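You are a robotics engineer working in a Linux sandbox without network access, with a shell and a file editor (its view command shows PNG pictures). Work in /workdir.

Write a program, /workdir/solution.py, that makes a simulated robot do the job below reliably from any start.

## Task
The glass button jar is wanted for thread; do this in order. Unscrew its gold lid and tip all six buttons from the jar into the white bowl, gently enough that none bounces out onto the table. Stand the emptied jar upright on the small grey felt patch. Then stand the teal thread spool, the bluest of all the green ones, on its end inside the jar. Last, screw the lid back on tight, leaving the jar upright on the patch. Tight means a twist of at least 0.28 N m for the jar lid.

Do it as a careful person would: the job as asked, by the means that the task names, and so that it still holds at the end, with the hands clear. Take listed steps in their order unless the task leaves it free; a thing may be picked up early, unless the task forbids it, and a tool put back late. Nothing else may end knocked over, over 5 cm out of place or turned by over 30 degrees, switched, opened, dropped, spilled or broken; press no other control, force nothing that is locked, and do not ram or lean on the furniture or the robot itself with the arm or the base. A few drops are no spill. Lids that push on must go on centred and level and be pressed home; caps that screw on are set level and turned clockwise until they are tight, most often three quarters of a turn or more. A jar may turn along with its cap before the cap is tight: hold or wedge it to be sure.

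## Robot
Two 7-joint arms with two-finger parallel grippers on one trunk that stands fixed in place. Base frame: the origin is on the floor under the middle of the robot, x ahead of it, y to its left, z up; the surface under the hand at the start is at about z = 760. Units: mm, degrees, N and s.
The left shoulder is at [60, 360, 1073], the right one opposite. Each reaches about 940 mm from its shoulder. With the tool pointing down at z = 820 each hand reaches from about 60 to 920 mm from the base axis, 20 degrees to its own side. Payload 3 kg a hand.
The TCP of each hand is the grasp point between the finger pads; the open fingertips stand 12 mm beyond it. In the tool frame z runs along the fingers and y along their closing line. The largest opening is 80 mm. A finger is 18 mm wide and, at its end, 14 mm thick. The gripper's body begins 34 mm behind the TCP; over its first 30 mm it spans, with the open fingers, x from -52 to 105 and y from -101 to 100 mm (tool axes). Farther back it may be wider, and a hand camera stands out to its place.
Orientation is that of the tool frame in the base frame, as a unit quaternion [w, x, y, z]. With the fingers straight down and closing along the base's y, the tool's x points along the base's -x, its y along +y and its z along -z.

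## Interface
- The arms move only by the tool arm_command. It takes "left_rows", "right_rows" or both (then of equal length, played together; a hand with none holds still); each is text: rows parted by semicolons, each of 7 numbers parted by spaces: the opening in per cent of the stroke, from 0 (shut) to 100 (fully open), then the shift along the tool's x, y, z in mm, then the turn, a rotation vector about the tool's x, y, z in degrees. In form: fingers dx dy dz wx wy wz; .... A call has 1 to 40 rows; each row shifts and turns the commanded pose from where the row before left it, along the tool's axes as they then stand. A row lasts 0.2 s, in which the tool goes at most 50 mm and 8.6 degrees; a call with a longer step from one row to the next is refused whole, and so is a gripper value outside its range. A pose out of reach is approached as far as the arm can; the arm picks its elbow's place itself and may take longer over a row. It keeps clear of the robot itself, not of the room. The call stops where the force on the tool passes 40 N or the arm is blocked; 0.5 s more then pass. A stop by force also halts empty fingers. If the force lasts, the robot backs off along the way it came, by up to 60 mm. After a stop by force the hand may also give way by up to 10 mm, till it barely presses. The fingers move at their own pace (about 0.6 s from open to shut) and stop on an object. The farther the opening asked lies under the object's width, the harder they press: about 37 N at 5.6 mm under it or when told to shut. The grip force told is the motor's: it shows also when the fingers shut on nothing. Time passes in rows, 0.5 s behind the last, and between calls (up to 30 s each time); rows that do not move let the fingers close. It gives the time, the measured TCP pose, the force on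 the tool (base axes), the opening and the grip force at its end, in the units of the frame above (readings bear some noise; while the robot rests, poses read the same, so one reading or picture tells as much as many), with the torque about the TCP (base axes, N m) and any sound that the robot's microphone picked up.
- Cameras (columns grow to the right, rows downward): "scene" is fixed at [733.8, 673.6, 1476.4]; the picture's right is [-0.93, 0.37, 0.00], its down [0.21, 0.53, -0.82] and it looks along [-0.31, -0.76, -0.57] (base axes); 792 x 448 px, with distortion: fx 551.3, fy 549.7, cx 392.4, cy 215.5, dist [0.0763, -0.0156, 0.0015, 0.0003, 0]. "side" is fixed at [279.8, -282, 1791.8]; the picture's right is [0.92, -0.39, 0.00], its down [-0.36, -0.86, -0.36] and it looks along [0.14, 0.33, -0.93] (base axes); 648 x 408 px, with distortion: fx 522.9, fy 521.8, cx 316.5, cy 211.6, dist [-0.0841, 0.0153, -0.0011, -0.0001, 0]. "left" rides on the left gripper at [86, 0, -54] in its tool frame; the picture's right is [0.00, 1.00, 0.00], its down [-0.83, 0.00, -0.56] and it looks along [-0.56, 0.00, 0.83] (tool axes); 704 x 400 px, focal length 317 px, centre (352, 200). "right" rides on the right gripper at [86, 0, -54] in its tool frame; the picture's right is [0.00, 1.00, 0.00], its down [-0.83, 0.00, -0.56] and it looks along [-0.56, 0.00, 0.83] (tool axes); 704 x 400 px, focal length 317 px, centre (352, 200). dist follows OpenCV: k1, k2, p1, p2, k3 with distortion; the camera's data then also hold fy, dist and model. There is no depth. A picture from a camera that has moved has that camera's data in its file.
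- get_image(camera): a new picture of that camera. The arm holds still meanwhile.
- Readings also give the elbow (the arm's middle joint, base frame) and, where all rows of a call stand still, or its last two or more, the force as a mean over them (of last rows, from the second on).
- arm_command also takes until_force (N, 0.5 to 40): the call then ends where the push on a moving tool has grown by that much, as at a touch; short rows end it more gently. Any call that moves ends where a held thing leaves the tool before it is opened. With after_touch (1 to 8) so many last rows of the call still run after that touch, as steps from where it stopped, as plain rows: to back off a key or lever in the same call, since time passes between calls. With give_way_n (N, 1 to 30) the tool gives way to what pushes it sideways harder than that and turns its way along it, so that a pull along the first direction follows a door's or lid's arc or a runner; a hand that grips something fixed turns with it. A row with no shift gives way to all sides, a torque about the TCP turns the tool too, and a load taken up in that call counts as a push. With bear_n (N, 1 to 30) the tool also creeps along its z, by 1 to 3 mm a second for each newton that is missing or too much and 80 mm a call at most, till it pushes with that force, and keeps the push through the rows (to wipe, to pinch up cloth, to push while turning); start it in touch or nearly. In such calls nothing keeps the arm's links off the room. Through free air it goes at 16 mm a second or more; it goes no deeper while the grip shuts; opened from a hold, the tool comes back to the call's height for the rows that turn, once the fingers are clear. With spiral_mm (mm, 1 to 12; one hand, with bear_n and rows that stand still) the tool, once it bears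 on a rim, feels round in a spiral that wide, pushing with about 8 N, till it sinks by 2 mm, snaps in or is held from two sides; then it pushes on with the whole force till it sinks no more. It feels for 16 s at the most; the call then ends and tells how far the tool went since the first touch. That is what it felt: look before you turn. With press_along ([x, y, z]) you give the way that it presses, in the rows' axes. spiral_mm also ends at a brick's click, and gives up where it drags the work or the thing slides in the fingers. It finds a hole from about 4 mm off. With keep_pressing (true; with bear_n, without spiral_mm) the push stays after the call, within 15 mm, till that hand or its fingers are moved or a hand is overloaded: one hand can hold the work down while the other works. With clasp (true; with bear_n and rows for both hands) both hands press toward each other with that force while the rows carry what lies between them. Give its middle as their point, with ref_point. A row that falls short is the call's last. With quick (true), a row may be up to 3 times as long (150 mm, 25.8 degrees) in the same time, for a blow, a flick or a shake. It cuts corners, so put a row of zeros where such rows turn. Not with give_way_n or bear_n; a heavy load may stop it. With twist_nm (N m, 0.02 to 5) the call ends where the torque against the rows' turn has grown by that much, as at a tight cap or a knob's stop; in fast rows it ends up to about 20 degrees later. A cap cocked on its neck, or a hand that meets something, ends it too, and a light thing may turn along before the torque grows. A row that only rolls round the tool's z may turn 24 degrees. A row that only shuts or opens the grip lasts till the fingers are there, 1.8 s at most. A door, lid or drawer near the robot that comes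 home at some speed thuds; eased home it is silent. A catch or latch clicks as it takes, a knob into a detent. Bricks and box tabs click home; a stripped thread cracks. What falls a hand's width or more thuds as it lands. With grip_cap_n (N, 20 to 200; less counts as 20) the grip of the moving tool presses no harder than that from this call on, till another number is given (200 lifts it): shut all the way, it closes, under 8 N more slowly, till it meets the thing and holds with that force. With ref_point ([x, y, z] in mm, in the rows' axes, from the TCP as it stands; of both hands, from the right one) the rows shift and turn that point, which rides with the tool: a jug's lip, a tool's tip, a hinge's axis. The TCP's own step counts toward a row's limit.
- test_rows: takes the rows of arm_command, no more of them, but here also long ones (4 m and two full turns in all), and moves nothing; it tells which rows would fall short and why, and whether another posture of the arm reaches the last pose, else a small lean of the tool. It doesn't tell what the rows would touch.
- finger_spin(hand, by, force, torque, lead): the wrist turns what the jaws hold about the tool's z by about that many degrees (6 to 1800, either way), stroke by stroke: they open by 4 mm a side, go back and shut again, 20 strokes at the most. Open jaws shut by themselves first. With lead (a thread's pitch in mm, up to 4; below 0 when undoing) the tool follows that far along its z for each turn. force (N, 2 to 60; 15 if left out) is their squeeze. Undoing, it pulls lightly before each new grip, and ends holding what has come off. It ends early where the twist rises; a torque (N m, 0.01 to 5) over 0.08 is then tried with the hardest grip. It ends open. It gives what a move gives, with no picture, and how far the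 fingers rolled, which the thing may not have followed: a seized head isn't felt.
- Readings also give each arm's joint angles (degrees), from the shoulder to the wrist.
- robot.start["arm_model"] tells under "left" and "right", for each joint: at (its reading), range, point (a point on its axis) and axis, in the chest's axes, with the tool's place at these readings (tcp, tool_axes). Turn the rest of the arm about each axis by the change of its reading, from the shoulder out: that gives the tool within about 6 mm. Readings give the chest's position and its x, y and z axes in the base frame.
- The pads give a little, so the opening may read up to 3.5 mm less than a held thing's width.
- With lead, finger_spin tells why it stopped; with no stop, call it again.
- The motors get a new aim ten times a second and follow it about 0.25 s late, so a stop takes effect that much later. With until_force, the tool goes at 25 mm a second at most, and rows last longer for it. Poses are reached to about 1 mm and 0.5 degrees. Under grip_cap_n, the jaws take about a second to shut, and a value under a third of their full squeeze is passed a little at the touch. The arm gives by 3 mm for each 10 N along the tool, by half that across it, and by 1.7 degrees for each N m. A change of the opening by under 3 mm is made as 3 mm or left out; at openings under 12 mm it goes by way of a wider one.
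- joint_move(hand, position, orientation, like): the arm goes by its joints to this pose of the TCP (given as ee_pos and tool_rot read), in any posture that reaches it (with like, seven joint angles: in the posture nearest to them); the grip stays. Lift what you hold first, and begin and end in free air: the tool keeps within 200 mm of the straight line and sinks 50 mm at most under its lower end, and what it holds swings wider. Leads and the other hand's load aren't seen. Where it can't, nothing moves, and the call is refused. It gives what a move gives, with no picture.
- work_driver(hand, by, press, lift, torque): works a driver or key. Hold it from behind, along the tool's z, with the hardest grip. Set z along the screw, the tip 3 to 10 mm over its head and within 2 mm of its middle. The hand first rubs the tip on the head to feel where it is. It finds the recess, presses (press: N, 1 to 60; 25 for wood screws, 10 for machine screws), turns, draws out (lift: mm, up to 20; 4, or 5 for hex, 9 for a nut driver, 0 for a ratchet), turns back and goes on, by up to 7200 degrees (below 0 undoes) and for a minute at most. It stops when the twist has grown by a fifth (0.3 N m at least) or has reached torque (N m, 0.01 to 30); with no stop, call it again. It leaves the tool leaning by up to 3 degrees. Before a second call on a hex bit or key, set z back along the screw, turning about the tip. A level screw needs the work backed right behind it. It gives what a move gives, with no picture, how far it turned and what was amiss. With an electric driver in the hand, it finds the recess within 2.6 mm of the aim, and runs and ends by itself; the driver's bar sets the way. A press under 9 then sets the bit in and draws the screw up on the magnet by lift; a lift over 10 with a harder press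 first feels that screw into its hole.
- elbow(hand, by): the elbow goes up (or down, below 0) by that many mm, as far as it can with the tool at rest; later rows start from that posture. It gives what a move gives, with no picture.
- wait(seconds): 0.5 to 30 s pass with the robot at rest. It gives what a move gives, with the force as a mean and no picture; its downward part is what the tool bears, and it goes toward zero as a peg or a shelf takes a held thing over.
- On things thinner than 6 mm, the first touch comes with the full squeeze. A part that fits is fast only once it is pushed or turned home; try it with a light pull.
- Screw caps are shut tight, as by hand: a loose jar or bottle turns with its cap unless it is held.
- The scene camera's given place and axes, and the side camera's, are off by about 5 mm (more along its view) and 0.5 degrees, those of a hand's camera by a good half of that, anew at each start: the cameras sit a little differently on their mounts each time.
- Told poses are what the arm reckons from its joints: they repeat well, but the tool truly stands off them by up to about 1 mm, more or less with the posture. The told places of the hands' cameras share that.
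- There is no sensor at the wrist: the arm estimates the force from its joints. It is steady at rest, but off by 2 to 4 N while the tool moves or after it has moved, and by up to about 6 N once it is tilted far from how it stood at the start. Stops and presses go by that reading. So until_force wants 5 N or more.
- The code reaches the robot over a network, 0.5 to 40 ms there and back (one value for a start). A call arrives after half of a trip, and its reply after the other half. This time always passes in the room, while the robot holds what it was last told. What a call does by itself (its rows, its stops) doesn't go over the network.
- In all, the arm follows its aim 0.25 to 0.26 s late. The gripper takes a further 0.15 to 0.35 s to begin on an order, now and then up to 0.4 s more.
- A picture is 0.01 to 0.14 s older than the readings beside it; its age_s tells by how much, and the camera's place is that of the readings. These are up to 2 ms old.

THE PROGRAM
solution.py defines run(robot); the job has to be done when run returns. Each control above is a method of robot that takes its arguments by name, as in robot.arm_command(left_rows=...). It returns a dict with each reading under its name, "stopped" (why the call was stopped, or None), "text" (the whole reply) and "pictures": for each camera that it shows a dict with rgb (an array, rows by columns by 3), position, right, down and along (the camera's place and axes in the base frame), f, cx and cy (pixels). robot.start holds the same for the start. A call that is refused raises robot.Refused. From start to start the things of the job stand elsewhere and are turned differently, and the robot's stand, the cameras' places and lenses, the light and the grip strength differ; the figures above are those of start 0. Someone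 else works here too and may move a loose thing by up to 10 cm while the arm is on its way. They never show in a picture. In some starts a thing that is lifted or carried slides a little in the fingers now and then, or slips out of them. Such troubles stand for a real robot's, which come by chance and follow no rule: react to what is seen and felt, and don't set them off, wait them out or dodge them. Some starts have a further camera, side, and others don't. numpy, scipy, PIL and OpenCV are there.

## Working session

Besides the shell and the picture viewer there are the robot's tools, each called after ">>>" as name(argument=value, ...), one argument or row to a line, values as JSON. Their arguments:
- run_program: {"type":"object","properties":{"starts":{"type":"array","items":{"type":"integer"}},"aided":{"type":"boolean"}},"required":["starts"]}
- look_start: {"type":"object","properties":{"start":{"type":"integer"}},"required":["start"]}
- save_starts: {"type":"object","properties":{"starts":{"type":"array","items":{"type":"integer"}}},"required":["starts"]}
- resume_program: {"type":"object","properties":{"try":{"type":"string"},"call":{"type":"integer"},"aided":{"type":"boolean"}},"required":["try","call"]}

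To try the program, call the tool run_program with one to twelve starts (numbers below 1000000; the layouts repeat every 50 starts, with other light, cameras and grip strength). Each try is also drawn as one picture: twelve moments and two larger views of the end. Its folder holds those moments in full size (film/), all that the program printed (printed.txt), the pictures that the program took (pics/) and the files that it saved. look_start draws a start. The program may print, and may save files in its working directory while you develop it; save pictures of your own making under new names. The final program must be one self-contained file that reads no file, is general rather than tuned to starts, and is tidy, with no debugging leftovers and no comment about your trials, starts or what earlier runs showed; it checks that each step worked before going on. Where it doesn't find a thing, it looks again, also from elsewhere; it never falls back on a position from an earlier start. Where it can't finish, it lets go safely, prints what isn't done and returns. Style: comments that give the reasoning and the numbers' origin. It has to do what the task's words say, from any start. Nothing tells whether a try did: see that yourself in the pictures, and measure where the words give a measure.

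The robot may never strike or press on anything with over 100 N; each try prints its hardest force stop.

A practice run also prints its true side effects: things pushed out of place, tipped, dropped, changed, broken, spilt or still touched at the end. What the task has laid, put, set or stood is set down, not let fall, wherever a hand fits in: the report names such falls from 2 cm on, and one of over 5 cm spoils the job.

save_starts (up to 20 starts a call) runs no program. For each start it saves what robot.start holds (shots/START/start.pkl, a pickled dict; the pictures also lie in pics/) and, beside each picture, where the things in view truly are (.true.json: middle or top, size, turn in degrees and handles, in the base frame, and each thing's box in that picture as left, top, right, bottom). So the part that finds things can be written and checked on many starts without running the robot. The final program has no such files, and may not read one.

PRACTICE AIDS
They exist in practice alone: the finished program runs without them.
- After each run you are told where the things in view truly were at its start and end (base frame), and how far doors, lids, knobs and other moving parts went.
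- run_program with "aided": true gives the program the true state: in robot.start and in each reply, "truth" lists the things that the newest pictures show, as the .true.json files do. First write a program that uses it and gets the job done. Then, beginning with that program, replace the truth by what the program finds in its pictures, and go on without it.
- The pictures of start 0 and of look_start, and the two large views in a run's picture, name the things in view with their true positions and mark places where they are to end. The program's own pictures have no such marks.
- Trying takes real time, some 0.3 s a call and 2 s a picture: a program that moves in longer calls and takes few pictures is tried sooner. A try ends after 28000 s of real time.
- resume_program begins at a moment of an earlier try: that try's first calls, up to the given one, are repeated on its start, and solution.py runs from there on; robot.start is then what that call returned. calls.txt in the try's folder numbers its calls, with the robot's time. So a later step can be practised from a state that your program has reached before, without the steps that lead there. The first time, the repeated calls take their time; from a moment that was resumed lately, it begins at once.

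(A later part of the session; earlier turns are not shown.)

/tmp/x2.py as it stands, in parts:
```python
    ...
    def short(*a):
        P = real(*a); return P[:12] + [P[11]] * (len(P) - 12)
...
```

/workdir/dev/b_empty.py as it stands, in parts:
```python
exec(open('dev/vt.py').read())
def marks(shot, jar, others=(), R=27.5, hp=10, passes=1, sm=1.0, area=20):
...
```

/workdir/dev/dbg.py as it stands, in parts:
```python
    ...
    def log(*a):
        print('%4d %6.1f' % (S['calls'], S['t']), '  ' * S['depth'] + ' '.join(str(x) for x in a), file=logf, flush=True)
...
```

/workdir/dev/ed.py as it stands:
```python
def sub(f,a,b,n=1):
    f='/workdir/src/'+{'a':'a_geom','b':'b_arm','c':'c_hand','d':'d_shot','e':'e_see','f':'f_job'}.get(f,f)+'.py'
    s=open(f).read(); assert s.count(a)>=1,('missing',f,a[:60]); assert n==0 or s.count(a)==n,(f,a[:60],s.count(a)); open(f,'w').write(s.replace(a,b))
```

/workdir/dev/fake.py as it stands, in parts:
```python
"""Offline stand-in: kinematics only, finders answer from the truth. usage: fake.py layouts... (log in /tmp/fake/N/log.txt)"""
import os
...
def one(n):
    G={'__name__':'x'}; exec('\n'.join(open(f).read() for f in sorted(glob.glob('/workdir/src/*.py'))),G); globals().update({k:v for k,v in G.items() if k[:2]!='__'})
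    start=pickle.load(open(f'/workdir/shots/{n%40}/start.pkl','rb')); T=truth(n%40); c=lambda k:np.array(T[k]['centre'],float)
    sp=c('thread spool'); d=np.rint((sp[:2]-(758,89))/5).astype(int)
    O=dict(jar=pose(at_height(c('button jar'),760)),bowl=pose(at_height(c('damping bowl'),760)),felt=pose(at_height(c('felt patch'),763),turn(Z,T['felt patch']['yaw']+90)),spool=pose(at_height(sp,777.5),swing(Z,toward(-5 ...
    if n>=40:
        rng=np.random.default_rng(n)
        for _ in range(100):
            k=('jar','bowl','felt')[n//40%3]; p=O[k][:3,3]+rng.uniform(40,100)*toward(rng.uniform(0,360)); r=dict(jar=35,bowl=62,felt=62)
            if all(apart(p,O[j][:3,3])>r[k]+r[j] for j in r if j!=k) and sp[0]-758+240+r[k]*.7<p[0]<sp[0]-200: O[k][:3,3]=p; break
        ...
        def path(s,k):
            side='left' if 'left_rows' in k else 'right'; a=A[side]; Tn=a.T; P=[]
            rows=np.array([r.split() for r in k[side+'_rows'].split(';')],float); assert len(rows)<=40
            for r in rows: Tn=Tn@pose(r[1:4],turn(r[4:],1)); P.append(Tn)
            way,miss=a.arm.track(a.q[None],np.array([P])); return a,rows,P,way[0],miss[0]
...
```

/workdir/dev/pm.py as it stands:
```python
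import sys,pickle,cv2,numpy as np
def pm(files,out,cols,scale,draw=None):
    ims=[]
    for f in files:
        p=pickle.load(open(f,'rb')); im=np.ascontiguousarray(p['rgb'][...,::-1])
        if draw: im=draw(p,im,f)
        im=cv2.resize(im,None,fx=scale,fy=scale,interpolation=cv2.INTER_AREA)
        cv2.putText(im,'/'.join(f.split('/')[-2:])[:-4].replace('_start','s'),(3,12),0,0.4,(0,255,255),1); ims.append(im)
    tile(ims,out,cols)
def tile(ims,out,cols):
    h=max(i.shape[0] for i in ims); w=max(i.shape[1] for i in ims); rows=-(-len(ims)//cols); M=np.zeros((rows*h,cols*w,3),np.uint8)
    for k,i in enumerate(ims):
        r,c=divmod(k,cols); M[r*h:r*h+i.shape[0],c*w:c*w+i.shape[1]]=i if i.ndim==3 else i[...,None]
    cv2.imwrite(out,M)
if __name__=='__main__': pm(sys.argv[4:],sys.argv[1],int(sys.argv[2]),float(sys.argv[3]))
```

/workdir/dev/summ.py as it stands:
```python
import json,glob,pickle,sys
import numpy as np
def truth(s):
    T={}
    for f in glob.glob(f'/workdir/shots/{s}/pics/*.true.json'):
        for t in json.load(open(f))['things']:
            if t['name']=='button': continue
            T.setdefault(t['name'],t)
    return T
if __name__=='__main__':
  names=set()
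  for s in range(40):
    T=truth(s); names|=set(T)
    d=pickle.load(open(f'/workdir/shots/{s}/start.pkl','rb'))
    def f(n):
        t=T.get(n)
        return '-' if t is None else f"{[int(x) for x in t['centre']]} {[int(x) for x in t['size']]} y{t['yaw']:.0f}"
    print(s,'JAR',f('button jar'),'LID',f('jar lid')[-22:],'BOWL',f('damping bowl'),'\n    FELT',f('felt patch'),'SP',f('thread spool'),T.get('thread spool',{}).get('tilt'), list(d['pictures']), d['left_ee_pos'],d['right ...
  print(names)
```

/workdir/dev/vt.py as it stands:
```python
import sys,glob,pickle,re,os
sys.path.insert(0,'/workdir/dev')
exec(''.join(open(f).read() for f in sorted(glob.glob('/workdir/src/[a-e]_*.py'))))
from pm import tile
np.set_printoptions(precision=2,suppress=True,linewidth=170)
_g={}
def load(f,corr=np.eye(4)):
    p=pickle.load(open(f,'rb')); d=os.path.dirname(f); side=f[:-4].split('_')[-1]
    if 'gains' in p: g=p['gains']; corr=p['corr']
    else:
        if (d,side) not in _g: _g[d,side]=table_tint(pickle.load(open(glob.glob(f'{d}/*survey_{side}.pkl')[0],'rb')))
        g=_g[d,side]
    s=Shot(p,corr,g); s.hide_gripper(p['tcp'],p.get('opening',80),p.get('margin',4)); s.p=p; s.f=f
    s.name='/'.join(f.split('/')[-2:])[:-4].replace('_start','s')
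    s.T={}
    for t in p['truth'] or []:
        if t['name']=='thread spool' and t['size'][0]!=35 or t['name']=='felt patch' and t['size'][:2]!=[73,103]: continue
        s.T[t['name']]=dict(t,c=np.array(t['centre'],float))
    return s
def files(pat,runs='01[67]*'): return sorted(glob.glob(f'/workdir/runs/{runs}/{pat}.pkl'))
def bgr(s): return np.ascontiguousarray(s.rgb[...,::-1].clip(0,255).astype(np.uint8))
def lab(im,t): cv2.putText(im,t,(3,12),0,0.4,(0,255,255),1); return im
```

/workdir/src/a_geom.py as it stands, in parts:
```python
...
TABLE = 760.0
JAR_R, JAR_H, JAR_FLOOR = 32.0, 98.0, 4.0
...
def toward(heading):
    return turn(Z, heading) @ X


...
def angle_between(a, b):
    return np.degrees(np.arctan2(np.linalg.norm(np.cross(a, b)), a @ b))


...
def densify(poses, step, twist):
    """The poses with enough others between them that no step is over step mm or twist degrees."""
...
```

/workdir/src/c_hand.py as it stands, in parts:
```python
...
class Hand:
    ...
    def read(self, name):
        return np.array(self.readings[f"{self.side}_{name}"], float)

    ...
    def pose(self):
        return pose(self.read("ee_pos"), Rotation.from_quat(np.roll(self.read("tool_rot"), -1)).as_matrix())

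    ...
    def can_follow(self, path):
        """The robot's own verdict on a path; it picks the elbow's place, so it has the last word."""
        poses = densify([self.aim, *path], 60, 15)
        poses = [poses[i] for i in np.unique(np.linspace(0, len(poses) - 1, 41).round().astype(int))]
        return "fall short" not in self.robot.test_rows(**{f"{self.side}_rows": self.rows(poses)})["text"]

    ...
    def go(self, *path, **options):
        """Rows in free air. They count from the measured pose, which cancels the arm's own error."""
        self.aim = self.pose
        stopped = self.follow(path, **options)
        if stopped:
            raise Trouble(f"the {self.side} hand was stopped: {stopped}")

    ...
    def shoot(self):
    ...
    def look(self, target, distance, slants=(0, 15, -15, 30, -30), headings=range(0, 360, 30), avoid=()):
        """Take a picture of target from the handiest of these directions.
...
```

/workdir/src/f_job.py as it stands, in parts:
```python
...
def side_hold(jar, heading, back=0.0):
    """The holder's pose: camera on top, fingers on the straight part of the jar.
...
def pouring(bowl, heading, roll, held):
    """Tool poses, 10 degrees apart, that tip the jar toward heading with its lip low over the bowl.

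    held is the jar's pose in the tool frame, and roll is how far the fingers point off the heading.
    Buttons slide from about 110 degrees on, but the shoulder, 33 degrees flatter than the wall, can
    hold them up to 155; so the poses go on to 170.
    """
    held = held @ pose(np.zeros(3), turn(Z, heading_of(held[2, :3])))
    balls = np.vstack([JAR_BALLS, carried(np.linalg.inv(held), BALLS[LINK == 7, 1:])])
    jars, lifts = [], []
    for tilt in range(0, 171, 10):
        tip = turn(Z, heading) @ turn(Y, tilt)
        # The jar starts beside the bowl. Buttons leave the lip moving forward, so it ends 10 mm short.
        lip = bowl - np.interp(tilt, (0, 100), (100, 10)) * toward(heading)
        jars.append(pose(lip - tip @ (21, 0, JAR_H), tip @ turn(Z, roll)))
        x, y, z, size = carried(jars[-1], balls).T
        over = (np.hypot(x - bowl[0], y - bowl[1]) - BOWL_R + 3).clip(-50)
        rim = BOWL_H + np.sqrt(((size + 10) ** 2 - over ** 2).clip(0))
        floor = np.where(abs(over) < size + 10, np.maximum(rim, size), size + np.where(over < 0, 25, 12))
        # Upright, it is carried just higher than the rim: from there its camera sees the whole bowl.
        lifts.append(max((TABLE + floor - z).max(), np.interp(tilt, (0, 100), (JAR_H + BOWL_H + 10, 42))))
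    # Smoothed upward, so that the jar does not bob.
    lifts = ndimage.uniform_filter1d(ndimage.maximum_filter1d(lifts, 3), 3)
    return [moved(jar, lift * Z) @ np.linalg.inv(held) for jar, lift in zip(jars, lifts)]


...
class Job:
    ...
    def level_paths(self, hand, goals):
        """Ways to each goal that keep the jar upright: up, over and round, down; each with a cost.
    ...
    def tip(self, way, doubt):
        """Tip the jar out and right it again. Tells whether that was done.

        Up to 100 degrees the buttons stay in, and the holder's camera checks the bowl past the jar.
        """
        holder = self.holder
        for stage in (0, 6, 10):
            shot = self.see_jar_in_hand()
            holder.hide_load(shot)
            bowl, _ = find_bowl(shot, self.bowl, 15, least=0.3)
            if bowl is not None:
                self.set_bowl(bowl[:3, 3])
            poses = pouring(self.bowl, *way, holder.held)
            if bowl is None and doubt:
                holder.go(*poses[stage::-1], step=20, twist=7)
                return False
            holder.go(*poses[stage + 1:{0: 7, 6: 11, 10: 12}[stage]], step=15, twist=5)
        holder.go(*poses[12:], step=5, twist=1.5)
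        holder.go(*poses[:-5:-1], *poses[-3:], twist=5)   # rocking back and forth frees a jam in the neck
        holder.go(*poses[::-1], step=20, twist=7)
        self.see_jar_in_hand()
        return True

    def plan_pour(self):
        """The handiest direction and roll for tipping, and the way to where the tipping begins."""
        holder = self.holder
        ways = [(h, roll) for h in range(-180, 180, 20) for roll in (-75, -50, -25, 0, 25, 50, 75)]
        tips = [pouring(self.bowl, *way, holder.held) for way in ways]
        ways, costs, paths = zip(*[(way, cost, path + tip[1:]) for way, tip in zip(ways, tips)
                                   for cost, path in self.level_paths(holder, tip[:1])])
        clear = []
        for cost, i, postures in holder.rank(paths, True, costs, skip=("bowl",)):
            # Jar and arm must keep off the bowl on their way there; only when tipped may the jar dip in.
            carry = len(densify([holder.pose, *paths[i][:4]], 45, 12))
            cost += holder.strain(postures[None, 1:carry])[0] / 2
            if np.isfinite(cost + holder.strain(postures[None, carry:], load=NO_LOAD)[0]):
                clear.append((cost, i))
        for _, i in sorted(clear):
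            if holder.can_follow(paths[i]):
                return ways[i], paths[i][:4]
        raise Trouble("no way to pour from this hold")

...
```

```bash
cd /workdir && sed -n 155,163p runs/056_start103/calls.txt; ls runs/056_start103/*.st; grep -E "^(15[5-9]|16[0-2]) " runs/056_start103/poses.txt | sed 's/L .* R /R /' | cut -c1-150; python3 - <<'E'
import pickle,glob
for f in sorted(glob.glob('/workdir/runs/056_start103/1[5-6]*.pkl')):
    p=pickle.load(open(f,'rb'))
    print(f.split('/')[-1],[([round(x) for x in t['centre']],t.get('tilt')) for t in p['truth'] or [] if t['name']=='button'])
E
cat > /tmp/x1.py <<'E'

def EXTRA(job, robot):
    h = job.holder
    h.cargo='jar'; h.grip=0
    h.held = pickle.load(open('/workdir/runs/056_start103/156_see_jar_in_hand_right.pkl','rb'))['held']
    job.worker.look(job.bowl+np.array([60,20,0]), 420, (30,-30,45,-45))
    def show(tag):
        s = job.worker.shoot(); T = DBG['last']['truth']
        J = h.pose @ h.held
        lip=(J@[0,0,JAR_H,1])[:3]
        print(tag, 'tilt %.1f' % angle_between(J[:3, 2], Z), 'mouth',lip, [([round(x) for x in t['centre']],t.get('tilt')) for t in T if t['name']=='button'])
    show('at resume')
E
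./mk d $(ls runs/056_start103/state_*check_empty.st) check_empty /tmp/x1.py
```

```text
155 222.5 s arm_command
156 222.5 s get_image
157 223.8 s arm_command
158 232.3 s arm_command
159 233.2 s arm_command
160 236.3 s arm_command
161 243.8 s arm_command
162 243.8 s get_image
163 246.0 s joint_move
runs/056_start103/state_0_survey.st
runs/056_start103/state_113_pour.st
runs/056_start103/state_127_pour.st
runs/056_start103/state_162_check_empty.st
runs/056_start103/state_188_spool_to_jar.st
runs/056_start103/state_256_close_jar.st
runs/056_start103/state_333_jar_to_felt.st
runs/056_start103/state_60_open_jar.st
155 arm_c R [395.8,-93.4,891.3] o63.2 F[-3.0,-1.6,-1.4] M[0.58,-0.06,0.31] q[42,39,12,102,-32,114,-115]
157 arm_c R [401.5,-93.4,891.5] o63.2 F[-3.0,-2.3,-0.7] M[0.54,-0.15,0.39] q[40,43,13,98,-31,119,-124]
158 arm_c R [446.6,-94.7,938.8] o63.2 F[-3.0,-1.6,-0.9] M[0.53,-0.06,0.37] q[35,54,20,80,-42,143,-183]
159 arm_c R [448.6,-94.6,939.1] o63.2 F[-0.8,-2.3,-0.5] M[0.63,-0.11,0.16] q[35,54,20,80,-43,144,-186]
160 arm_c R [450.6,-93.8,940.2] o63.2 F[-1.8,-2.5,-1.5] M[0.42,0.11,0.19] q[35,55,19,79,-43,144,-187]
161 arm_c R [322.8,-94.5,873.8] o63.2 F[-0.9,-3.5,1.2] M[0.69,-0.07,0.15] q[64,32,3,122,-40,102,-16]
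152_see_jar_in_hand_right.pkl [([314, -91, 826], 1), ([319, -115, 826], 1), ([337, -98, 826], 1), ([310, -105, 829], 1), ([333, -112, 829], 1), ([328, -88, 830], 1)]
154_see_jar_in_hand_right.pkl [([306, -91, 853], 60), ([311, -116, 843], 60), ([316, -97, 835], 60), ([308, -101, 856], 60), ([318, -111, 840], 60), ([318, -89, 841], 60)]
156_see_jar_in_hand_right.pkl [([348, -82, 897], 99), ([347, -115, 890], 99), ([345, -95, 880], 99), ([405, -99, 865], 171), ([367, -110, 872], 155), ([369, -89, 872], 153)]
162_see_jar_in_hand_right.pkl [([461, -107, 769], 0), ([457, -104, 772], 0), ([440, -118, 772], 180), ([431, -113, 769], 180), ([454, -85, 773], 22), ([524, -64, 762], 180)]
164_see_felt_left.pkl [([461, -107, 769], 0), ([457, -104, 772], 0), ([440, -118, 772], 180), ([454, -85, 773], 22)]
168_see_jar_in_hand_right.pkl [([454, -85, 773], 22)]
2365 solution.py
```

>>> resume_program(
  try="056_start103",
  call=157,
  aided=true,
)

```text
start 103: the program ran to its end; ended at 230 s after 5 calls; force stops 0; side effects: button jar tipped; button jar is still touched; picture: runs/057_start103/film.png
truly, at the start (base frame, mm): button jar middle [282.0, -119.0, 809.0], turned 161.0 degrees; damping bowl middle [445.0, -102.0, 786.0], turned 37.0 degrees; button middle [295.0, -124.0, 769.0], turned -39.0 degrees; felt patch middle [356.0, 311.0, 761.0], turned -160.0 degrees; thread spool middle [758.0, 139.0, 778.0], turned 31.0 degrees; snap press lever middle [762.0, -210.0, 1070.0], turned to -0.0 degrees (shut 0.0, open 32.0); press ram middle [822.0, -210.0, 922.0], slid to -0.0 (shut 0.0, open 39.0); sticky tape roll middle [692.0, -283.0, 805.0], turned -8.0 degrees; moss green thread spool middle [568.0, 278.0, 775.0], turned 34.0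 degrees; forest green thread spool middle [601.0, 194.0, 775.0], turned 33.0 degrees; forest green thread spool middle [628.0, 208.0, 775.0], turned 33.0 degrees; tape dispenser middle [670.0, -280.0, 787.0], turned -8.0 degrees; forest green thread spool middle [596.0, 295.0, 775.0], turned 33.0 degrees; taped bottle green thread spool middle [609.0, 116.0, 777.0], turned 34.0 degrees; taped bottle green thread spool middle [636.0, 136.0, 777.0], turned 34.0 degrees; taped forest green thread spool middle [654.0, 226.0, 776.0], turned 33.0 degrees
truly, at the end (base frame, mm): button jar middle [396.0, -99.0, 891.0], turned 72.0 degrees; damping bowl middle [445.0, -102.0, 786.0], turned 37.0 degrees; button middle [449.0, -104.0, 772.0], turned 144.0 degrees; button middle [397.0, -91.0, 866.0], turned 22.0 degrees; button middle [429.0, -112.0, 769.0], turned 63.0 degrees; button middle [414.0, -104.0, 864.0], turned -78.0 degrees; button middle [437.0, -91.0, 771.0], turned -89.0 degrees; felt patch middle [356.0, 311.0, 761.0], turned -160.0 degrees; thread spool middle [758.0, 139.0, 778.0], turned 31.0 degrees; jar lid middle [339.0, 84.0, 767.0], turned -159.0 degrees; snap press lever middle [762.0, -210.0, 1070.0], turned to -0.0 degrees (shut 0.0, open 32.0); tailors chalk middle [552.0, -269.0, 763.0], turned -70.0 degrees; leaf green thread spool middle [640.0, 69.0, 777.0], turned 33.0 degrees; jade green thread spool middle [695.0, 107.0, 778.0], turned 32.0 degrees; leaf green thread spool middle [727.0, 122.0, 777.0], turned 32.0 degrees; taped bottle green thread spool middle [609.0, 116.0, 777.0], turned 34.0 degrees
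truly, parts that move: snap press lever turns from 0 (shut) to 32 (open) degrees: -0 at the start, -0 to -0 on the way, -0 at the end; press ram slides from 0 (shut) to 39 (open) mm: -0 at the start, -0 to -0 on the way, -0 at the end; handwheel turns from 0 (shut) to 360 (open) degrees: -0 at the start, -0 to -0 on the way, -0 at the end; bobbin winder shaft turns from 0 (shut) to 360 (open) degrees: 0 at the start, 0 to 0 on the way, 0 at the end; stitch length dial turns from -60 (shut) to 60 (open) degrees: -20 at the start, -20 to -20 on the way, -20 at the end; bobbin winder lever slides from 0 (shut) to 20 (open) mm: 0 at the start, 0 to 0 on the way, 0 at the end; lint roller drum turns from 0 (shut) to 360 (open) degrees: 0 at the start, 0 to 0 on the way, 0 at the end
at resume tilt 110.5 mouth [ 443.3 -101.4  874.3] [([449, -104, 772], 18), ([397, -91, 866], 155), ([429, -112, 769], 180), ([414, -104, 864], 165), ([437, -91, 771], 13)]
```

```bash
cd /workdir && cat > /tmp/x1.py <<'E'

def EXTRA(job, robot):
    h = job.holder
    h.cargo='jar'; h.grip=0
    h.held = pickle.load(open('/workdir/runs/056_start103/156_see_jar_in_hand_right.pkl','rb'))['held']
    job.worker.look(job.bowl+np.array([30,20,0]), 420, (30,-30,45,-45))
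    last=[None]
    def show(tag):
        s = job.worker.shoot(); T = DBG['last']['truth']
        J = h.pose @ h.held
        lip=(J@[0,0,JAR_H,1])[:3]
        B=[([round(x) for x in t['centre']]) for t in T if t['name']=='button']
        if B!=last[0]: print('%.2f'%DBG['t'], 'tilt %.1f' % angle_between(J[:3, 2], Z), 'mouth',lip.round(), *[str(b).replace(' ','') for b in B])
        last[0]=B
    show('at resume')
    poses=pouring(np.array([445.9,-100.6,760]),0,-75,h.held)
    P=densify([h.pose,*poses[12:]],5,1.5)
    for k in range(3,len(P),3):
        h.go(P[k],step=5,twist=1.5); show('')
E
./mk d $(ls runs/056_start103/state_*check_empty.st) check_empty /tmp/x1.py
```

```text
2372 solution.py
```

>>> resume_program(
  try="056_start103",
  call=157,
  aided=true,
)

```text
start 103: the program ran to its end; ended at 229 s after 4 calls; force stops 0; side effects: button jar tipped; button jar is still touched; picture: runs/058_start103/film.png
truly, at the start (base frame, mm): button jar middle [282.0, -119.0, 809.0], turned 161.0 degrees; damping bowl middle [445.0, -102.0, 786.0], turned 37.0 degrees; button middle [295.0, -124.0, 769.0], turned -39.0 degrees; felt patch middle [356.0, 311.0, 761.0], turned -160.0 degrees; thread spool middle [758.0, 139.0, 778.0], turned 31.0 degrees; snap press lever middle [762.0, -210.0, 1070.0], turned to -0.0 degrees (shut 0.0, open 32.0); press ram middle [822.0, -210.0, 922.0], slid to -0.0 (shut 0.0, open 39.0); sticky tape roll middle [692.0, -283.0, 805.0], turned -8.0 degrees; moss green thread spool middle [568.0, 278.0, 775.0], turned 34.0 degrees; forest green thread spool middle [601.0, 194.0, 775.0], turned 33.0 degrees; forest green thread spool middle [628.0, 208.0, 775.0], turned 33.0 degrees;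 tape dispenser middle [670.0, -280.0, 787.0], turned -8.0 degrees; forest green thread spool middle [596.0, 295.0, 775.0], turned 33.0 degrees; taped bottle green thread spool middle [609.0, 116.0, 777.0], turned 34.0 degrees; taped bottle green thread spool middle [636.0, 136.0, 777.0], turned 34.0 degrees; taped forest green thread spool middle [654.0, 226.0, 776.0], turned 33.0 degrees
truly, at the end (base frame, mm): button jar middle [396.0, -99.0, 891.0], turned 72.0 degrees; damping bowl middle [445.0, -102.0, 786.0], turned 37.0 degrees; button middle [398.0, -92.0, 866.0], turned 23.0 degrees; button middle [430.0, -113.0, 769.0], turned 68.0 degrees; button middle [415.0, -105.0, 864.0], turned -78.0 degrees; button middle [459.0, -92.0, 772.0], turned -83.0 degrees; felt patch middle [356.0, 311.0, 761.0], turned -160.0 degrees; thread spool middle [758.0, 139.0, 778.0], turned 31.0 degrees; jar lid middle [339.0, 84.0, 767.0], turned -159.0 degrees; tailors chalk middle [552.0, -269.0, 763.0], turned -70.0 degrees; leaf green thread spool middle [640.0, 69.0, 777.0], turned 33.0 degrees; taped bottle green thread spool middle [609.0, 116.0, 777.0], turned 34.0 degrees; snap fastener middle [691.0, -143.0, 766.0], turned -90.0 degrees; snap fastener middle [698.0, -101.0, 766.0], turned -90.0 degrees; snap tray middle [710.0, -125.0, 767.0], turned -94.0 degrees; tape dispenser middle [670.0, -280.0, 787.0], turned -8.0 degrees
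truly, parts that move: snap press lever turns from 0 (shut) to 32 (open) degrees: -0 at the start, -0 to -0 on the way, -0 at the end; press ram slides from 0 (shut) to 39 (open) mm: -0 at the start, -0 to -0 on the way, -0 at the end
288, in g
    try: r = f(*a, **k)
             ~^^^^^^^^^
  File "solution.py", line 446, in try_travel
    stopped, missed = self.hop(q, T if q is hops[-1] else self.arm.tcp(q)), False
                      ~~~~~~~~^^^^^^^^^^^^^^^^^^^^^^^^^^^^^^^^^^^^^^^^^^^^
  File "solution.py", line 461, in hop
    stopped = self.note(self.robot.joint_move(
                        ~~~~~~~~~~~~~~~~~~~~~^
        hand=self.side, position=T[:3, 3].tolist(), like=np.degrees(q).tolist(),
        ^^^^^^^^^^^^^^^^^^^^^^^^^^^^^^^^^^^^^^^^^^^^^^^^^^^^^^^^^^^^^^^^^^^^^^^^
        orientation=np.roll(Rotation.from_matrix(T[:3, :3]).as_quat(), 1).tolist()))
        ^^^^^^^^^^^^^^^^^^^^^^^^^^^^^^^^^^^^^^^^^^^^^^^^^^^^^^^^^^^^^^^^^^^^^^^^^^^
  File "solution.py", line 2250, in g
    if k == 'joint_move': S['jms'].pop(); pickle.dump(S['jms'], open('jms.pk', 'wb'))
                          ~^^^^^^^
KeyError: 'jms'
```

```bash
cd /workdir && sed -i "s/if k == 'joint_move': S\['jms'\].pop()/if k == 'joint_move' and S.get('jms'): S['jms'].pop()/" dev/dbg.py && sed -i '/job.worker.look/d; s/job.worker.shoot()/h.shoot()/' /tmp/x1.py && ./mk d $(ls runs/056_start103/state_*check_empty.st) check_empty /tmp/x1.py
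```

```text
2371 solution.py
```

>>> resume_program(
  try="056_start103",
  call=157,
  aided=true,
)

```text
start 103: the program ran to its end; ended at 240 s after 29 calls; force stops 0; side effects: button jar tipped; button jar is still touched; picture: runs/059_start103/film.png
truly, at the start (base frame, mm): button jar middle [282.0, -119.0, 809.0], turned 161.0 degrees; damping bowl middle [445.0, -102.0, 786.0], turned 37.0 degrees; button middle [295.0, -124.0, 769.0], turned -39.0 degrees; felt patch middle [356.0, 311.0, 761.0], turned -160.0 degrees; thread spool middle [758.0, 139.0, 778.0], turned 31.0 degrees; snap press lever middle [762.0, -210.0, 1070.0], turned to -0.0 degrees (shut 0.0, open 32.0); press ram middle [822.0, -210.0, 922.0], slid to -0.0 (shut 0.0, open 39.0); sticky tape roll middle [692.0, -283.0, 805.0], turned -8.0 degrees; moss green thread spool middle [568.0, 278.0, 775.0], turned 34.0 degrees; forest green thread spool middle [601.0, 194.0, 775.0], turned 33.0 degrees; forest green thread spool middle [628.0, 208.0, 775.0], turned 33.0 degrees; tape dispenser middle [670.0, -280.0, 787.0], turned -8.0 degrees; forest green thread spool middle [596.0, 295.0, 775.0], turned 33.0 degrees; taped bottle green thread spool middle [609.0, 116.0, 777.0], turned 34.0 degrees; taped bottle green thread spool middle [636.0, 136.0, 777.0], turned 34.0 degrees; taped forest green thread spool middle [654.0, 226.0, 776.0], turned 33.0 degrees
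truly, at the end (base frame, mm): button jar middle [447.0, -100.0, 942.0], turned 48.0 degrees; damping bowl middle [445.0, -102.0, 786.0], turned 37.0 degrees; button middle [430.0, -112.0, 769.0], turned 63.0 degrees; button middle [450.0, -120.0, 771.0], turned -82.0 degrees; button middle [450.0, -87.0, 769.0], turned -58.0 degrees; felt patch middle [356.0, 311.0, 761.0], turned -160.0 degrees; thread spool middle [758.0, 139.0, 778.0], turned 31.0 degrees; tailors chalk middle [552.0, -269.0, 763.0], turned -70.0 degrees; jar lid middle [339.0, 84.0, 767.0], turned -159.0 degrees; leaf green thread spool middle [640.0, 69.0, 777.0], turned 33.0 degrees; snap fastener middle [691.0, -143.0, 766.0], turned -90.0 degrees; snap fastener middle [698.0, -101.0, 766.0], turned -90.0 degrees; taped bottle green thread spool middle [609.0, 116.0, 777.0], turned 34.0 degrees; snap tray middle [710.0, -125.0, 767.0], turned -94.0 degrees; snap fastener middle [721.0, -119.0, 766.0], turned -90.0 degrees; snap fastener middle [720.0, -149.0, 766.0], turned -90.0 degrees
truly, parts that move: snap press lever turns from 0 (shut) to 32 (open) degrees: -0 at the start, -0 to -0 on the way, -0 at the end; press ram slides from 0 (shut) to 39 (open) mm: -0 at the start, -0 to -0 on the way, -0 at the end
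0.00 tilt 110.7 mouth [ 443. -101.  875.] [401,-93,871] [389,-108,875] [371,-90,878] [413,-99,864] [379,-109,874] [398,-100,867]
224.90 tilt 114.4 mouth [ 444. -101.  872.] [406,-99,864] [430,-112,769] [452,-119,771] [450,-87,769]
226.00 tilt 119.1 mouth [ 447. -101.  871.] [407,-99,865] [430,-112,769] [452,-119,771] [450,-87,769]
227.10 tilt 122.8 mouth [ 447. -100.  871.] [408,-99,868] [430,-112,769] [452,-119,771] [450,-87,769]
228.20 tilt 126.9 mouth [ 449. -101.  872.] [409,-99,871] [430,-112,769] [452,-119,771] [450,-87,769]
229.60 tilt 131.7 mouth [ 449. -100.  871.] [411,-98,874] [430,-112,769] [452,-119,771] [450,-87,769]
230.70 tilt 135.4 mouth [ 452. -100.  876.] [451,-95,841] [430,-112,769] [452,-119,771] [450,-87,769]
232.00 tilt 140.0 mouth [ 452. -101.  880.] [430,-112,769] [450,-120,771] [450,-87,769]
```

```bash
cd /workdir && cat > /tmp/t.py <<'E'
import glob
src=''.join(open(f).read() for f in sorted(glob.glob('src/*.py')))
old='lip = bowl - np.interp(tilt, (0, 100), (100, 10)) * toward(heading)'
assert old in src
src=src.replace(old,'lip = bowl - np.interp(tilt, *AIM) * toward(heading) - SIDE*np.sin(np.radians(roll))*toward(heading+90)*min(1,tilt/90)*-1')
exec(src)
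np.set_printoptions(precision=0,suppress=True,linewidth=170)
jar=np.array([300,0,760.]); T=side_hold(jar,20); held=np.linalg.inv(T)@pose(jar)
bowl=np.array([450,-100,760.])
for AIM,SIDE in ((((0,100),(100,10)),0),(((0,90,140,170),(100,28,28,15)),0),(((0,90,140,170),(100,28,25,15)),12),(((0,90,140,170),(100,28,25,15)),-12)):
  print(AIM,SIDE)
  for roll in (-90,-75,-50,-25,0):
    P=pouring(bowl,20,roll,held)
    print('  ',roll,np.array([((p@held)@[0,0,JAR_H,1])[2]-760-21*np.sin(np.radians(10*i)) for i,p in enumerate(P)])[9:])
E
python3 /tmp/t.py
```

```text
((0, 100), (100, 10)) 0
   -90 [139. 133. 122. 113. 111. 118. 127. 132. 134.]
   -75 [107. 101.  95.  92.  96. 106. 119. 127. 130.]
   -50 [ 85.  83.  78.  74.  76.  88. 105. 117. 123.]
   -25 [ 76.  71.  64.  58.  60.  73.  94. 110. 117.]
   0 [ 78.  73.  66.  58.  57.  68.  89. 107. 115.]
((0, 90, 140, 170), (100, 28, 28, 15)) 0
   -90 [132. 117. 106. 102. 111. 120. 128. 132. 135.]
   -75 [101.  95.  91.  92. 100. 111. 121. 128. 131.]
   -50 [ 76.  73.  71.  74.  84.  98. 111. 121. 125.]
   -25 [ 73.  68.  64.  66.  74.  89. 105. 115. 121.]
   0 [ 74.  71.  66.  66.  72.  86. 102. 113. 119.]
((0, 90, 140, 170), (100, 28, 25, 15)) 12
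   -90 [141. 130. 118. 111. 112. 121. 128. 133. 134.]
   -75 [104.  98.  93.  94. 102. 113. 123. 129. 132.]
   -50 [ 81.  78.  75.  77.  86. 100. 114. 123. 127.]
   -25 [ 72.  68.  64.  65.  74.  89. 105. 116. 122.]
   0 [ 74.  71.  66.  65.  71.  85. 101. 113. 119.]
((0, 90, 140, 170), (100, 28, 25, 15)) -12
   -90 [111. 101.  96.  97. 105. 115. 123. 128. 130.]
   -75 [ 97.  91.  85.  85.  92. 104. 115. 122. 126.]
   -50 [ 74.  70.  67.  70.  78.  92. 106. 116. 121.]
   -25 [ 73.  69.  65.  65.  72.  86. 102. 114. 119.]
   0 [ 74.  71.  66.  65.  71.  85. 101. 113. 119.]
```

```bash
cd /workdir && cat > /tmp/e.py <<'E'
exec(open('dev/ed.py').read())
sub('f','''        # The jar starts beside the bowl. Buttons leave the lip moving forward, so it ends 10 mm short.
        lip = bowl - np.interp(tilt, (0, 100), (100, 10)) * toward(heading)
''','''        # The jar starts beside the bowl. Buttons fly on for 2 to 6 cm, so the lip stays short of the middle.
        lip = bowl - np.interp(tilt, (0, 90, 140, 170), (100, 22, 22, 10)) * toward(heading)
''')
E
python3 /tmp/e.py; cp src/f_job.py /tmp/f_keep.py; python3 - <<'E'
exec(open('/workdir/dev/ed.py').read())
sub('f','''        for _, i in sorted(clear):
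            if holder.can_follow(paths[i]):
                return ways[i], paths[i][:4]''','''        print('rolls', [min([(round(float(c), 1), ways[i][0]) for c, i in clear if ways[i][1] == r], default=None) for r in (-75, -50, -25, 0, 25, 50, 75)])
        for _, i in sorted(clear):
            if holder.can_follow(paths[i]):
                return ways[i], paths[i][:4]''')
E
python3 dev/fake.py $(seq 0 39) | sed 's/: t.*| /: /; s/ \/ Done.//; s/, /,/g' | cut -c1-200; cp /tmp/f_keep.py src/f_job.py
```

```text
0: rolls [(3.3,-180),(6.5,160),None,(8.3,120),None,None,None]
1: rolls [(1.2,-20),(1.4,-40),(1.9,-80),(7.8,-100),(9.3,100),(10.9,100),(10.1,100)]
2: rolls [(1.5,-40),(1.5,-40),(1.8,-60),(5.8,-80),None,None,None]
3: rolls [(1.5,-20),(1.4,0),(1.5,-20),(1.6,-40),(6.3,120),(7.1,140),(5.4,140)]
4: rolls [(1.4,-20),(1.6,-60),(1.8,-80),(5.5,-100),None,None,None]
5: rolls [(1.6,-40),(1.6,-60),(1.7,-60),(3.7,-80),None,None,None]
6: rolls [(6.7,60),None,(15.5,-60),(3.1,-60),(61.8,100),None,None]
7: rolls [(1.5,-20),(1.6,-40),(1.7,-60),(1.9,-80),None,None,(7.9,100)]
8: rolls [(1.4,-20),(1.5,-40),(1.8,-80),(4.6,-80),(7.8,140),(9.3,140),(7.5,120)]
9: rolls [(1.3,-20),(1.5,-60),(1.7,-60),(3.2,-80),(6.9,100),(6.2,120),(5.7,120)]
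10: rolls [(3.5,100),None,None,(1.9,0),(6.6,140),None,None]
11: rolls [(1.9,-20),(2.1,-40),(2.9,-60),(8.3,-40),None,(6.7,160),(4.8,160)]
12: rolls [(1.6,-60),(1.7,-80),(3.5,-80),None,None,None,None]
13: rolls [(1.6,-20),(1.7,-60),(1.8,-60),(2.8,-80),None,None,None]
14: rolls [(1.4,-20),(1.5,-60),(1.7,-80),(3.0,-100),None,None,None]
15: rolls [(1.6,-40),(1.6,-40),(1.8,-80),(2.2,-100),(7.4,60),(6.8,80),(6.4,120)]
16: rolls [(2.2,40),(2.1,0),(2.1,-20),(2.5,-20),None,None,None]
17: rolls [(2.4,-80),(2.4,-80),(2.6,-80),(5.6,-80),(6.9,100),(4.2,160),(3.8,160)]
18: rolls [(4.2,-180),None,(5.0,-40),(5.4,-40),None,None,None]
19: rolls [(4.7,60),None,(37.4,-60),(2.4,-60),None,None,None]
20: rolls [(2.3,40),(2.3,20),(2.2,-20),(2.1,-20),None,None,None]
21: rolls [(1.5,-20),(1.4,-20),(1.5,-40),(1.8,-60),None,None,None]
22: rolls [(1.5,-40),(1.6,-60),(1.6,-60),(1.8,-80),None,(6.4,100),(6.6,100)]
23: rolls [(1.7,-100),(1.8,-100),(3.5,-80),None,None,None,None]
24: rolls [(7.9,-60),(7.5,-60),(8.2,-60),(10.1,-80),None,None,None]
25: rolls [(1.3,-20),(1.5,-60),(1.9,-80),(7.5,-100),(8.1,120),(9.1,100),(7.1,100)]
26: rolls [(1.6,-40),(1.6,-40),(1.8,-60),(2.2,-80),(6.8,140),(7.3,120),(6.5,120)]
27: rolls [(1.4,-40),(1.6,-60),(3.0,-100),None,None,None,None]
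28: rolls [(2.5,-160),(3.3,-140),(4.3,-40),(7.1,-80),None,None,None]
29: rolls [(4.7,160),None,None,None,None,None,None]
30: rolls [(1.4,-20),(1.5,-40),(1.7,-60),(2.5,-100),(7.7,120),(7.9,100),(7.7,120)] / While standing the spool in the jar: the left arm fell short
31: rolls [(1.3,-20),(1.5,-60),(1.9,-60),(7.8,-80),(7.3,140),(7.4,120),(7.2,120)]
32: rolls [(2.9,-140),(4.6,-120),(6.1,-40),(7.6,-40),None,None,None]
33: rolls [(1.6,-40),(1.6,-60),(2.3,-80),None,None,None,None]
34: rolls [(1.6,-100),(1.9,-120),(2.3,-120),(5.0,-100),None,(27.1,100),(29.3,80)]
35: rolls [(1.5,-60),(1.8,-80),(5.8,-80),None,(8.6,100),(7.0,80),(6.5,80)]
36: rolls [(1.4,0),(1.4,0),(1.5,-20),(1.7,-40),(9.2,160),None,None]
37: rolls [(1.5,-20),(1.7,-60),(2.2,-60),(8.4,-80),(6.8,120),(6.5,120),(6.1,120)]
38: rolls [(1.4,0),(1.5,-20),(1.8,-40),(4.7,-80),(11.8,140),None,None]
39: rolls [(1.4,-20),(1.5,-40),(1.7,-60),(2.3,-80),(6.6,120),(6.2,120),(5.8,120)]
```

```bash
cd /workdir && cat > /tmp/t.py <<'E'
exec(open('dev/vt.py').read())
n=0
for d in sorted(glob.glob('runs/0[3-5]*')):
    fs=sorted(glob.glob(d+'/*see_jar_in_hand_*.pkl'))
    if not fs: continue
    way=re.findall(r'<plan_pour -> \(\((-?\d+),(-?\d+)\)',open(d+'/log.txt').read())
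    out=[];prev=None
    for f in fs:
        p=pickle.load(open(f,'rb')); J=[t for t in p['truth'] or [] if t['name']=='button jar']
        if not J: continue
        l=(np.linalg.inv(p['tcp'])@np.append(J[0]['centre'],1))[:3]
        if prev is None: prev=np.array([-4.8,0,6.5])
        if np.linalg.norm(l-prev)>3.5: out.append('%s:t%d %s'%(os.path.basename(f)[:3],J[0]['tilt'],(l-prev).round().astype(int)))
        prev=l
    n+=1
    if out: print(d[5:],way[:1],' '.join(out).replace('  ',' '))
print(n)
E
python3 /tmp/t.py | cut -c1-200
```

```text
031_start0 [('160', '-75')] 119:t1 [1 1 5] 255:t0 [ 1 0 -8]
031_start38 [('0', '-75')] 106:t0 [1 0 3]
033_start0 [('0', '-75')] 131:t2 [-1 0 3] 277:t0 [ 4 -1 -5]
033_start38 [('0', '-75')] 120:t0 [1 0 3]
037_start13 [('0', '-75')] 122:t0 [2 0 4] 264:t0 [-1 -1 -4]
037_start16 [('40', '-75')] 279:t0 [-1 0 -9]
037_start34 [('-100', '-75')] 122:t5 [-5 1 -1] 247:t0 [ 4 0 -1]
037_start39 [('0', '-75')] 301:t0 [-1 0 -9]
039_start15 [('0', '-75')] 132:t2 [ 4 -1 1] 140:t4 [-4 0 1] 287:t0 [ 0 0 -4]
039_start2 [('0', '-75')] 137:t5 [-5 0 2] 285:t0 [ 5 1 -3]
039_start25 [('-20', '-75')] 219:t4 [-2 0 3] 354:t0 [ 2 0 -4]
039_start30 [('0', '-75')] 118:t0 [2 0 4] 130:t2 [-1 0 4] 271:t0 [ 4 0 -6]
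039_start35 [('-60', '-75')] 122:t0 [2 0 3]
039_start4 [('-20', '-75')] 117:t0 [2 0 3]
039_start5 [('0', '-75')] 267:t0 [ 3 0 -3]
040_start56 [('20', '-75')] 118:t0 [2 0 3]
040_start61 [('0', '-75')] 141:t4 [-3 0 3] 271:t0 [ 3 -1 -4]
040_start62 [('-40', '-75')] 122:t0 [1 0 3] 141:t9 [-5 0 0] 278:t0 [ 4 0 -4]
040_start67 [('-160', '-75')] 121:t0 [2 0 4] 270:t0 [-1 1 -3]
040_start68 [('20', '-75')] 303:t3 [-22  1  1] 341:t0 [21 0 -3] 376:t0 [5 0 0]
040_start69 [('60', '-75')] 123:t0 [2 0 4] 315:t0 [-1 0 -3]
040_start75 [('-20', '-75')] 119:t0 [ 2 -1 4] 262:t0 [-2 0 -3]
043_start56 [('20', '-75')] 118:t0 [3 0 3]
044_start56 [('20', '-75')] 118:t0 [3 0 3] 125:t2 [-5 0 1] 167:t0 [ 4 0 -5]
045_start56 [('20', '-75')] 118:t0 [3 0 3] 216:t0 [ 5 0 -2]
047_start50 [('100', '-25')] 119:t3 [-19  0  5] 142:t52 [ 2 -1 4] 149:t13 [-2 0 -3]
047_start55 [('0', '-75')] 121:t0 [2 0 4] 139:t4 [-3 0 1] 263:t0 [ 3 1 -1]
047_start72 [('-20', '-75')] 127:t6 [-4 1 1] 352:t0 [ 5 -1 0]
047_start73 [('-140', '-75')] 120:t0 [2 1 4]
047_start76 [('0', '-75')] 263:t0 [-1 0 -5]
047_start77 [('-40', '-75')] 121:t0 [2 1 6]
047_start78 [('-180', '-75')] 119:t0 [1 0 4] 131:t1 [0 0 6] 269:t0 [ 1  0 -10]
047_start83 [('-20', '-75')] 120:t0 [3 0 4]
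048_start50 [('100', '-25')] 119:t0 [-21  0  4]
049_start50 [('0', '-75')] 141:t4 [-4 1 1] 269:t0 [ 3 0 -3]
049_start52 [('-20', '-75')] 121:t0 [2 0 3]
049_start54 [('-20', '-75')] 138:t3 [-4 0 1] 265:t0 [ 4 0 -4]
049_start60 [('40', '-75')] 122:t0 [3 0 3] 270:t0 [-1 1 -3]
049_start63 [('-20', '-75')] 123:t0 [3 0 3]
049_start65 [('-20', '-75')] 128:t99 [0 0 5] 133:t0 [ 6 0 -2] 287:t0 [-6 0 -5]
050_start66 [('0', '-50')] 135:t5 [-3 1 7] 270:t0 [ 4 1 -5]
050_start74 [('-100', '-75')] 121:t0 [2 0 4] 317:t0 [-1 0 -4]
050_start81 [('-20', '-75')] 122:t0 [2 0 3]
050_start82 [('-160', '-75')] 122:t0 [3 0 3] 267:t0 [-2 -1 -3]
050_start84 [('-100', '-75')] 131:t0 [1 0 4] 383:t1 [-20  0  4] 420:t0 [20 0 -4]
050_start85 [('80', '75')] 122:t0 [3 1 3]
050_start88 [('0', '-75')] 130:t3 [5 0 1] 271:t0 [-3 0 -2]
052_start101 [('-20', '-75')] 141:t1 [-4 0 4] 315:t0 [ 3 1 -8]
052_start102 [('-20', '-75')] 119:t0 [2 2 3] 126:t98 [ 0 -1 4] 131:t1 [ 7 2 -1] 137:t5 [-8 0 3] 269:t0 [ 3 -1 -7]
052_start103 [('20', '-75')] 130:t3 [6 2 3] 270:t0 [-5 0 -2]
052_start104 [('-20', '-75')] 118:t1 [2 0 3] 121:t6 [-4 1 0] 299:t0 [ 4 0 -2]
052_start109 [('0', '-75')] 270:t0 [-2 0 -4]
055_start101 [('-20', '-75')] 141:t2 [-4 0 7]
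056_start103 [('0', '-75')] 118:t0 [-21  2  3] 149:t0 [22 -1 -3]
056_start105 [('-40', '-50')] 266:t0 [ 0 0 -4]
056_start106 [('60', '-75')] 123:t1 [-22  0  3] 155:t0 [23 0 -4]
056_start110 [('0', '0')] 281:t0 [-1 3 -5]
056_start113 [('-20', '-75')] 125:t0 [-20 -1  3] 153:t0 [22 0 -2] 166:t1 [ 6 0 -1] 174:t2 [-3 0 2] 301:t0 [-3 -1 1]
056_start114 [('-20', '-75')] 276:t0 [ 0 1 -5]
056_start115 [('-60', '-25')] 305:t0 [ 3 0 -2]
056_start116 [('0', '-50')] 123:t0 [2 0 3] 276:t0 [-1 0 -9]
99
```

```bash
cd /workdir && cat > /tmp/e.py <<'E'
exec(open('dev/ed.py').read())
sub('f','''        Up to 100 degrees the buttons stay in, and the holder's camera checks the bowl past the jar.
        """
        holder = self.holder
        for stage in (0, 6, 10):
''','''        Up to 90 degrees the buttons stay in, and the holder's camera checks the bowl past the jar.
        From there it goes at 7 degrees a second, so that they start to slide on a slight slope.
        """
        holder = self.holder
        for stage, end, twist in ((0, 6, 5), (6, 9, 5), (9, 17, 1.5)):
''')
sub('f','''            holder.go(*poses[stage + 1:{0: 7, 6: 11, 10: 12}[stage]], step=15, twist=5)
        holder.go(*poses[12:], step=5, twist=1.5)
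''','''            holder.go(*poses[stage + 1:end + 1], step=3 * twist, twist=twist)
''')
sub('f','''        ways, costs, paths = zip(*[(way, cost, path + tip[1:]) for way, tip in zip(ways, tips)
                                   for cost, path in self.level_paths(holder, tip[:1])])
''','''        # The gripper keeps the mouth 3 cm higher in some rolls than in others; a short fall is gentler.
        falls = [np.mean([(T @ holder.held @ (0, 0, JAR_H, 1))[2] for T in tip[10:15]]) - TABLE for tip in tips]
        ways, costs, paths = zip(*[(way, cost + fall / 10, path + tip[1:]) for way, tip, fall in zip(ways, tips, falls)
                                   for cost, path in self.level_paths(holder, tip[:1])])
''')
sub('f','''    Buttons slide from about 110 degrees on,''','''    Buttons slide from about 100 degrees on,''')
E
python3 /tmp/e.py; python3 dev/fake.py $(seq 0 79) | grep -v "| Done.$" | cut -c1-300; grep -h "<plan_pour" /tmp/fake/{0..39}/log.txt | awk '{print $5}' | sed 's/((//; s/).*//' | tr '\n' ' '
```

```text
30: t 449 cpu 8 calls 327 felt [-0. -0.] tilt 170 fall 56 turn 9 | While standing the spool in the jar: the left arm fell short / Done.
70: t 453 cpu 7 calls 328 felt [-0.  0.] tilt 170 fall 57 turn 9 | While standing the spool in the jar: the left arm fell short / Done.
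-180,-75 -80,-25 -60,-25 -20,-25 -80,-25 -60,-25 -60,0 -60,-25 -60,-25 -60,-25 0,0 -60,-25 -60,-50 -60,-25 -60,-25 -60,-25 -20,-25 -80,-25 -40,-25 -60,0 -20,0 -40,-25 -60,-25 -80,-50 -60,-25 -80,-25 -40,-25 -60,-50 -140,-50 160,-75 -60,-25 -60,-25 -120,-50 -80,-25 -100,-25 -80,-50 -20,-25 -60,-25 -40,-25 -40,-25 
```

```bash
cd /workdir; ./mk d
```

```text
2353 solution.py
```

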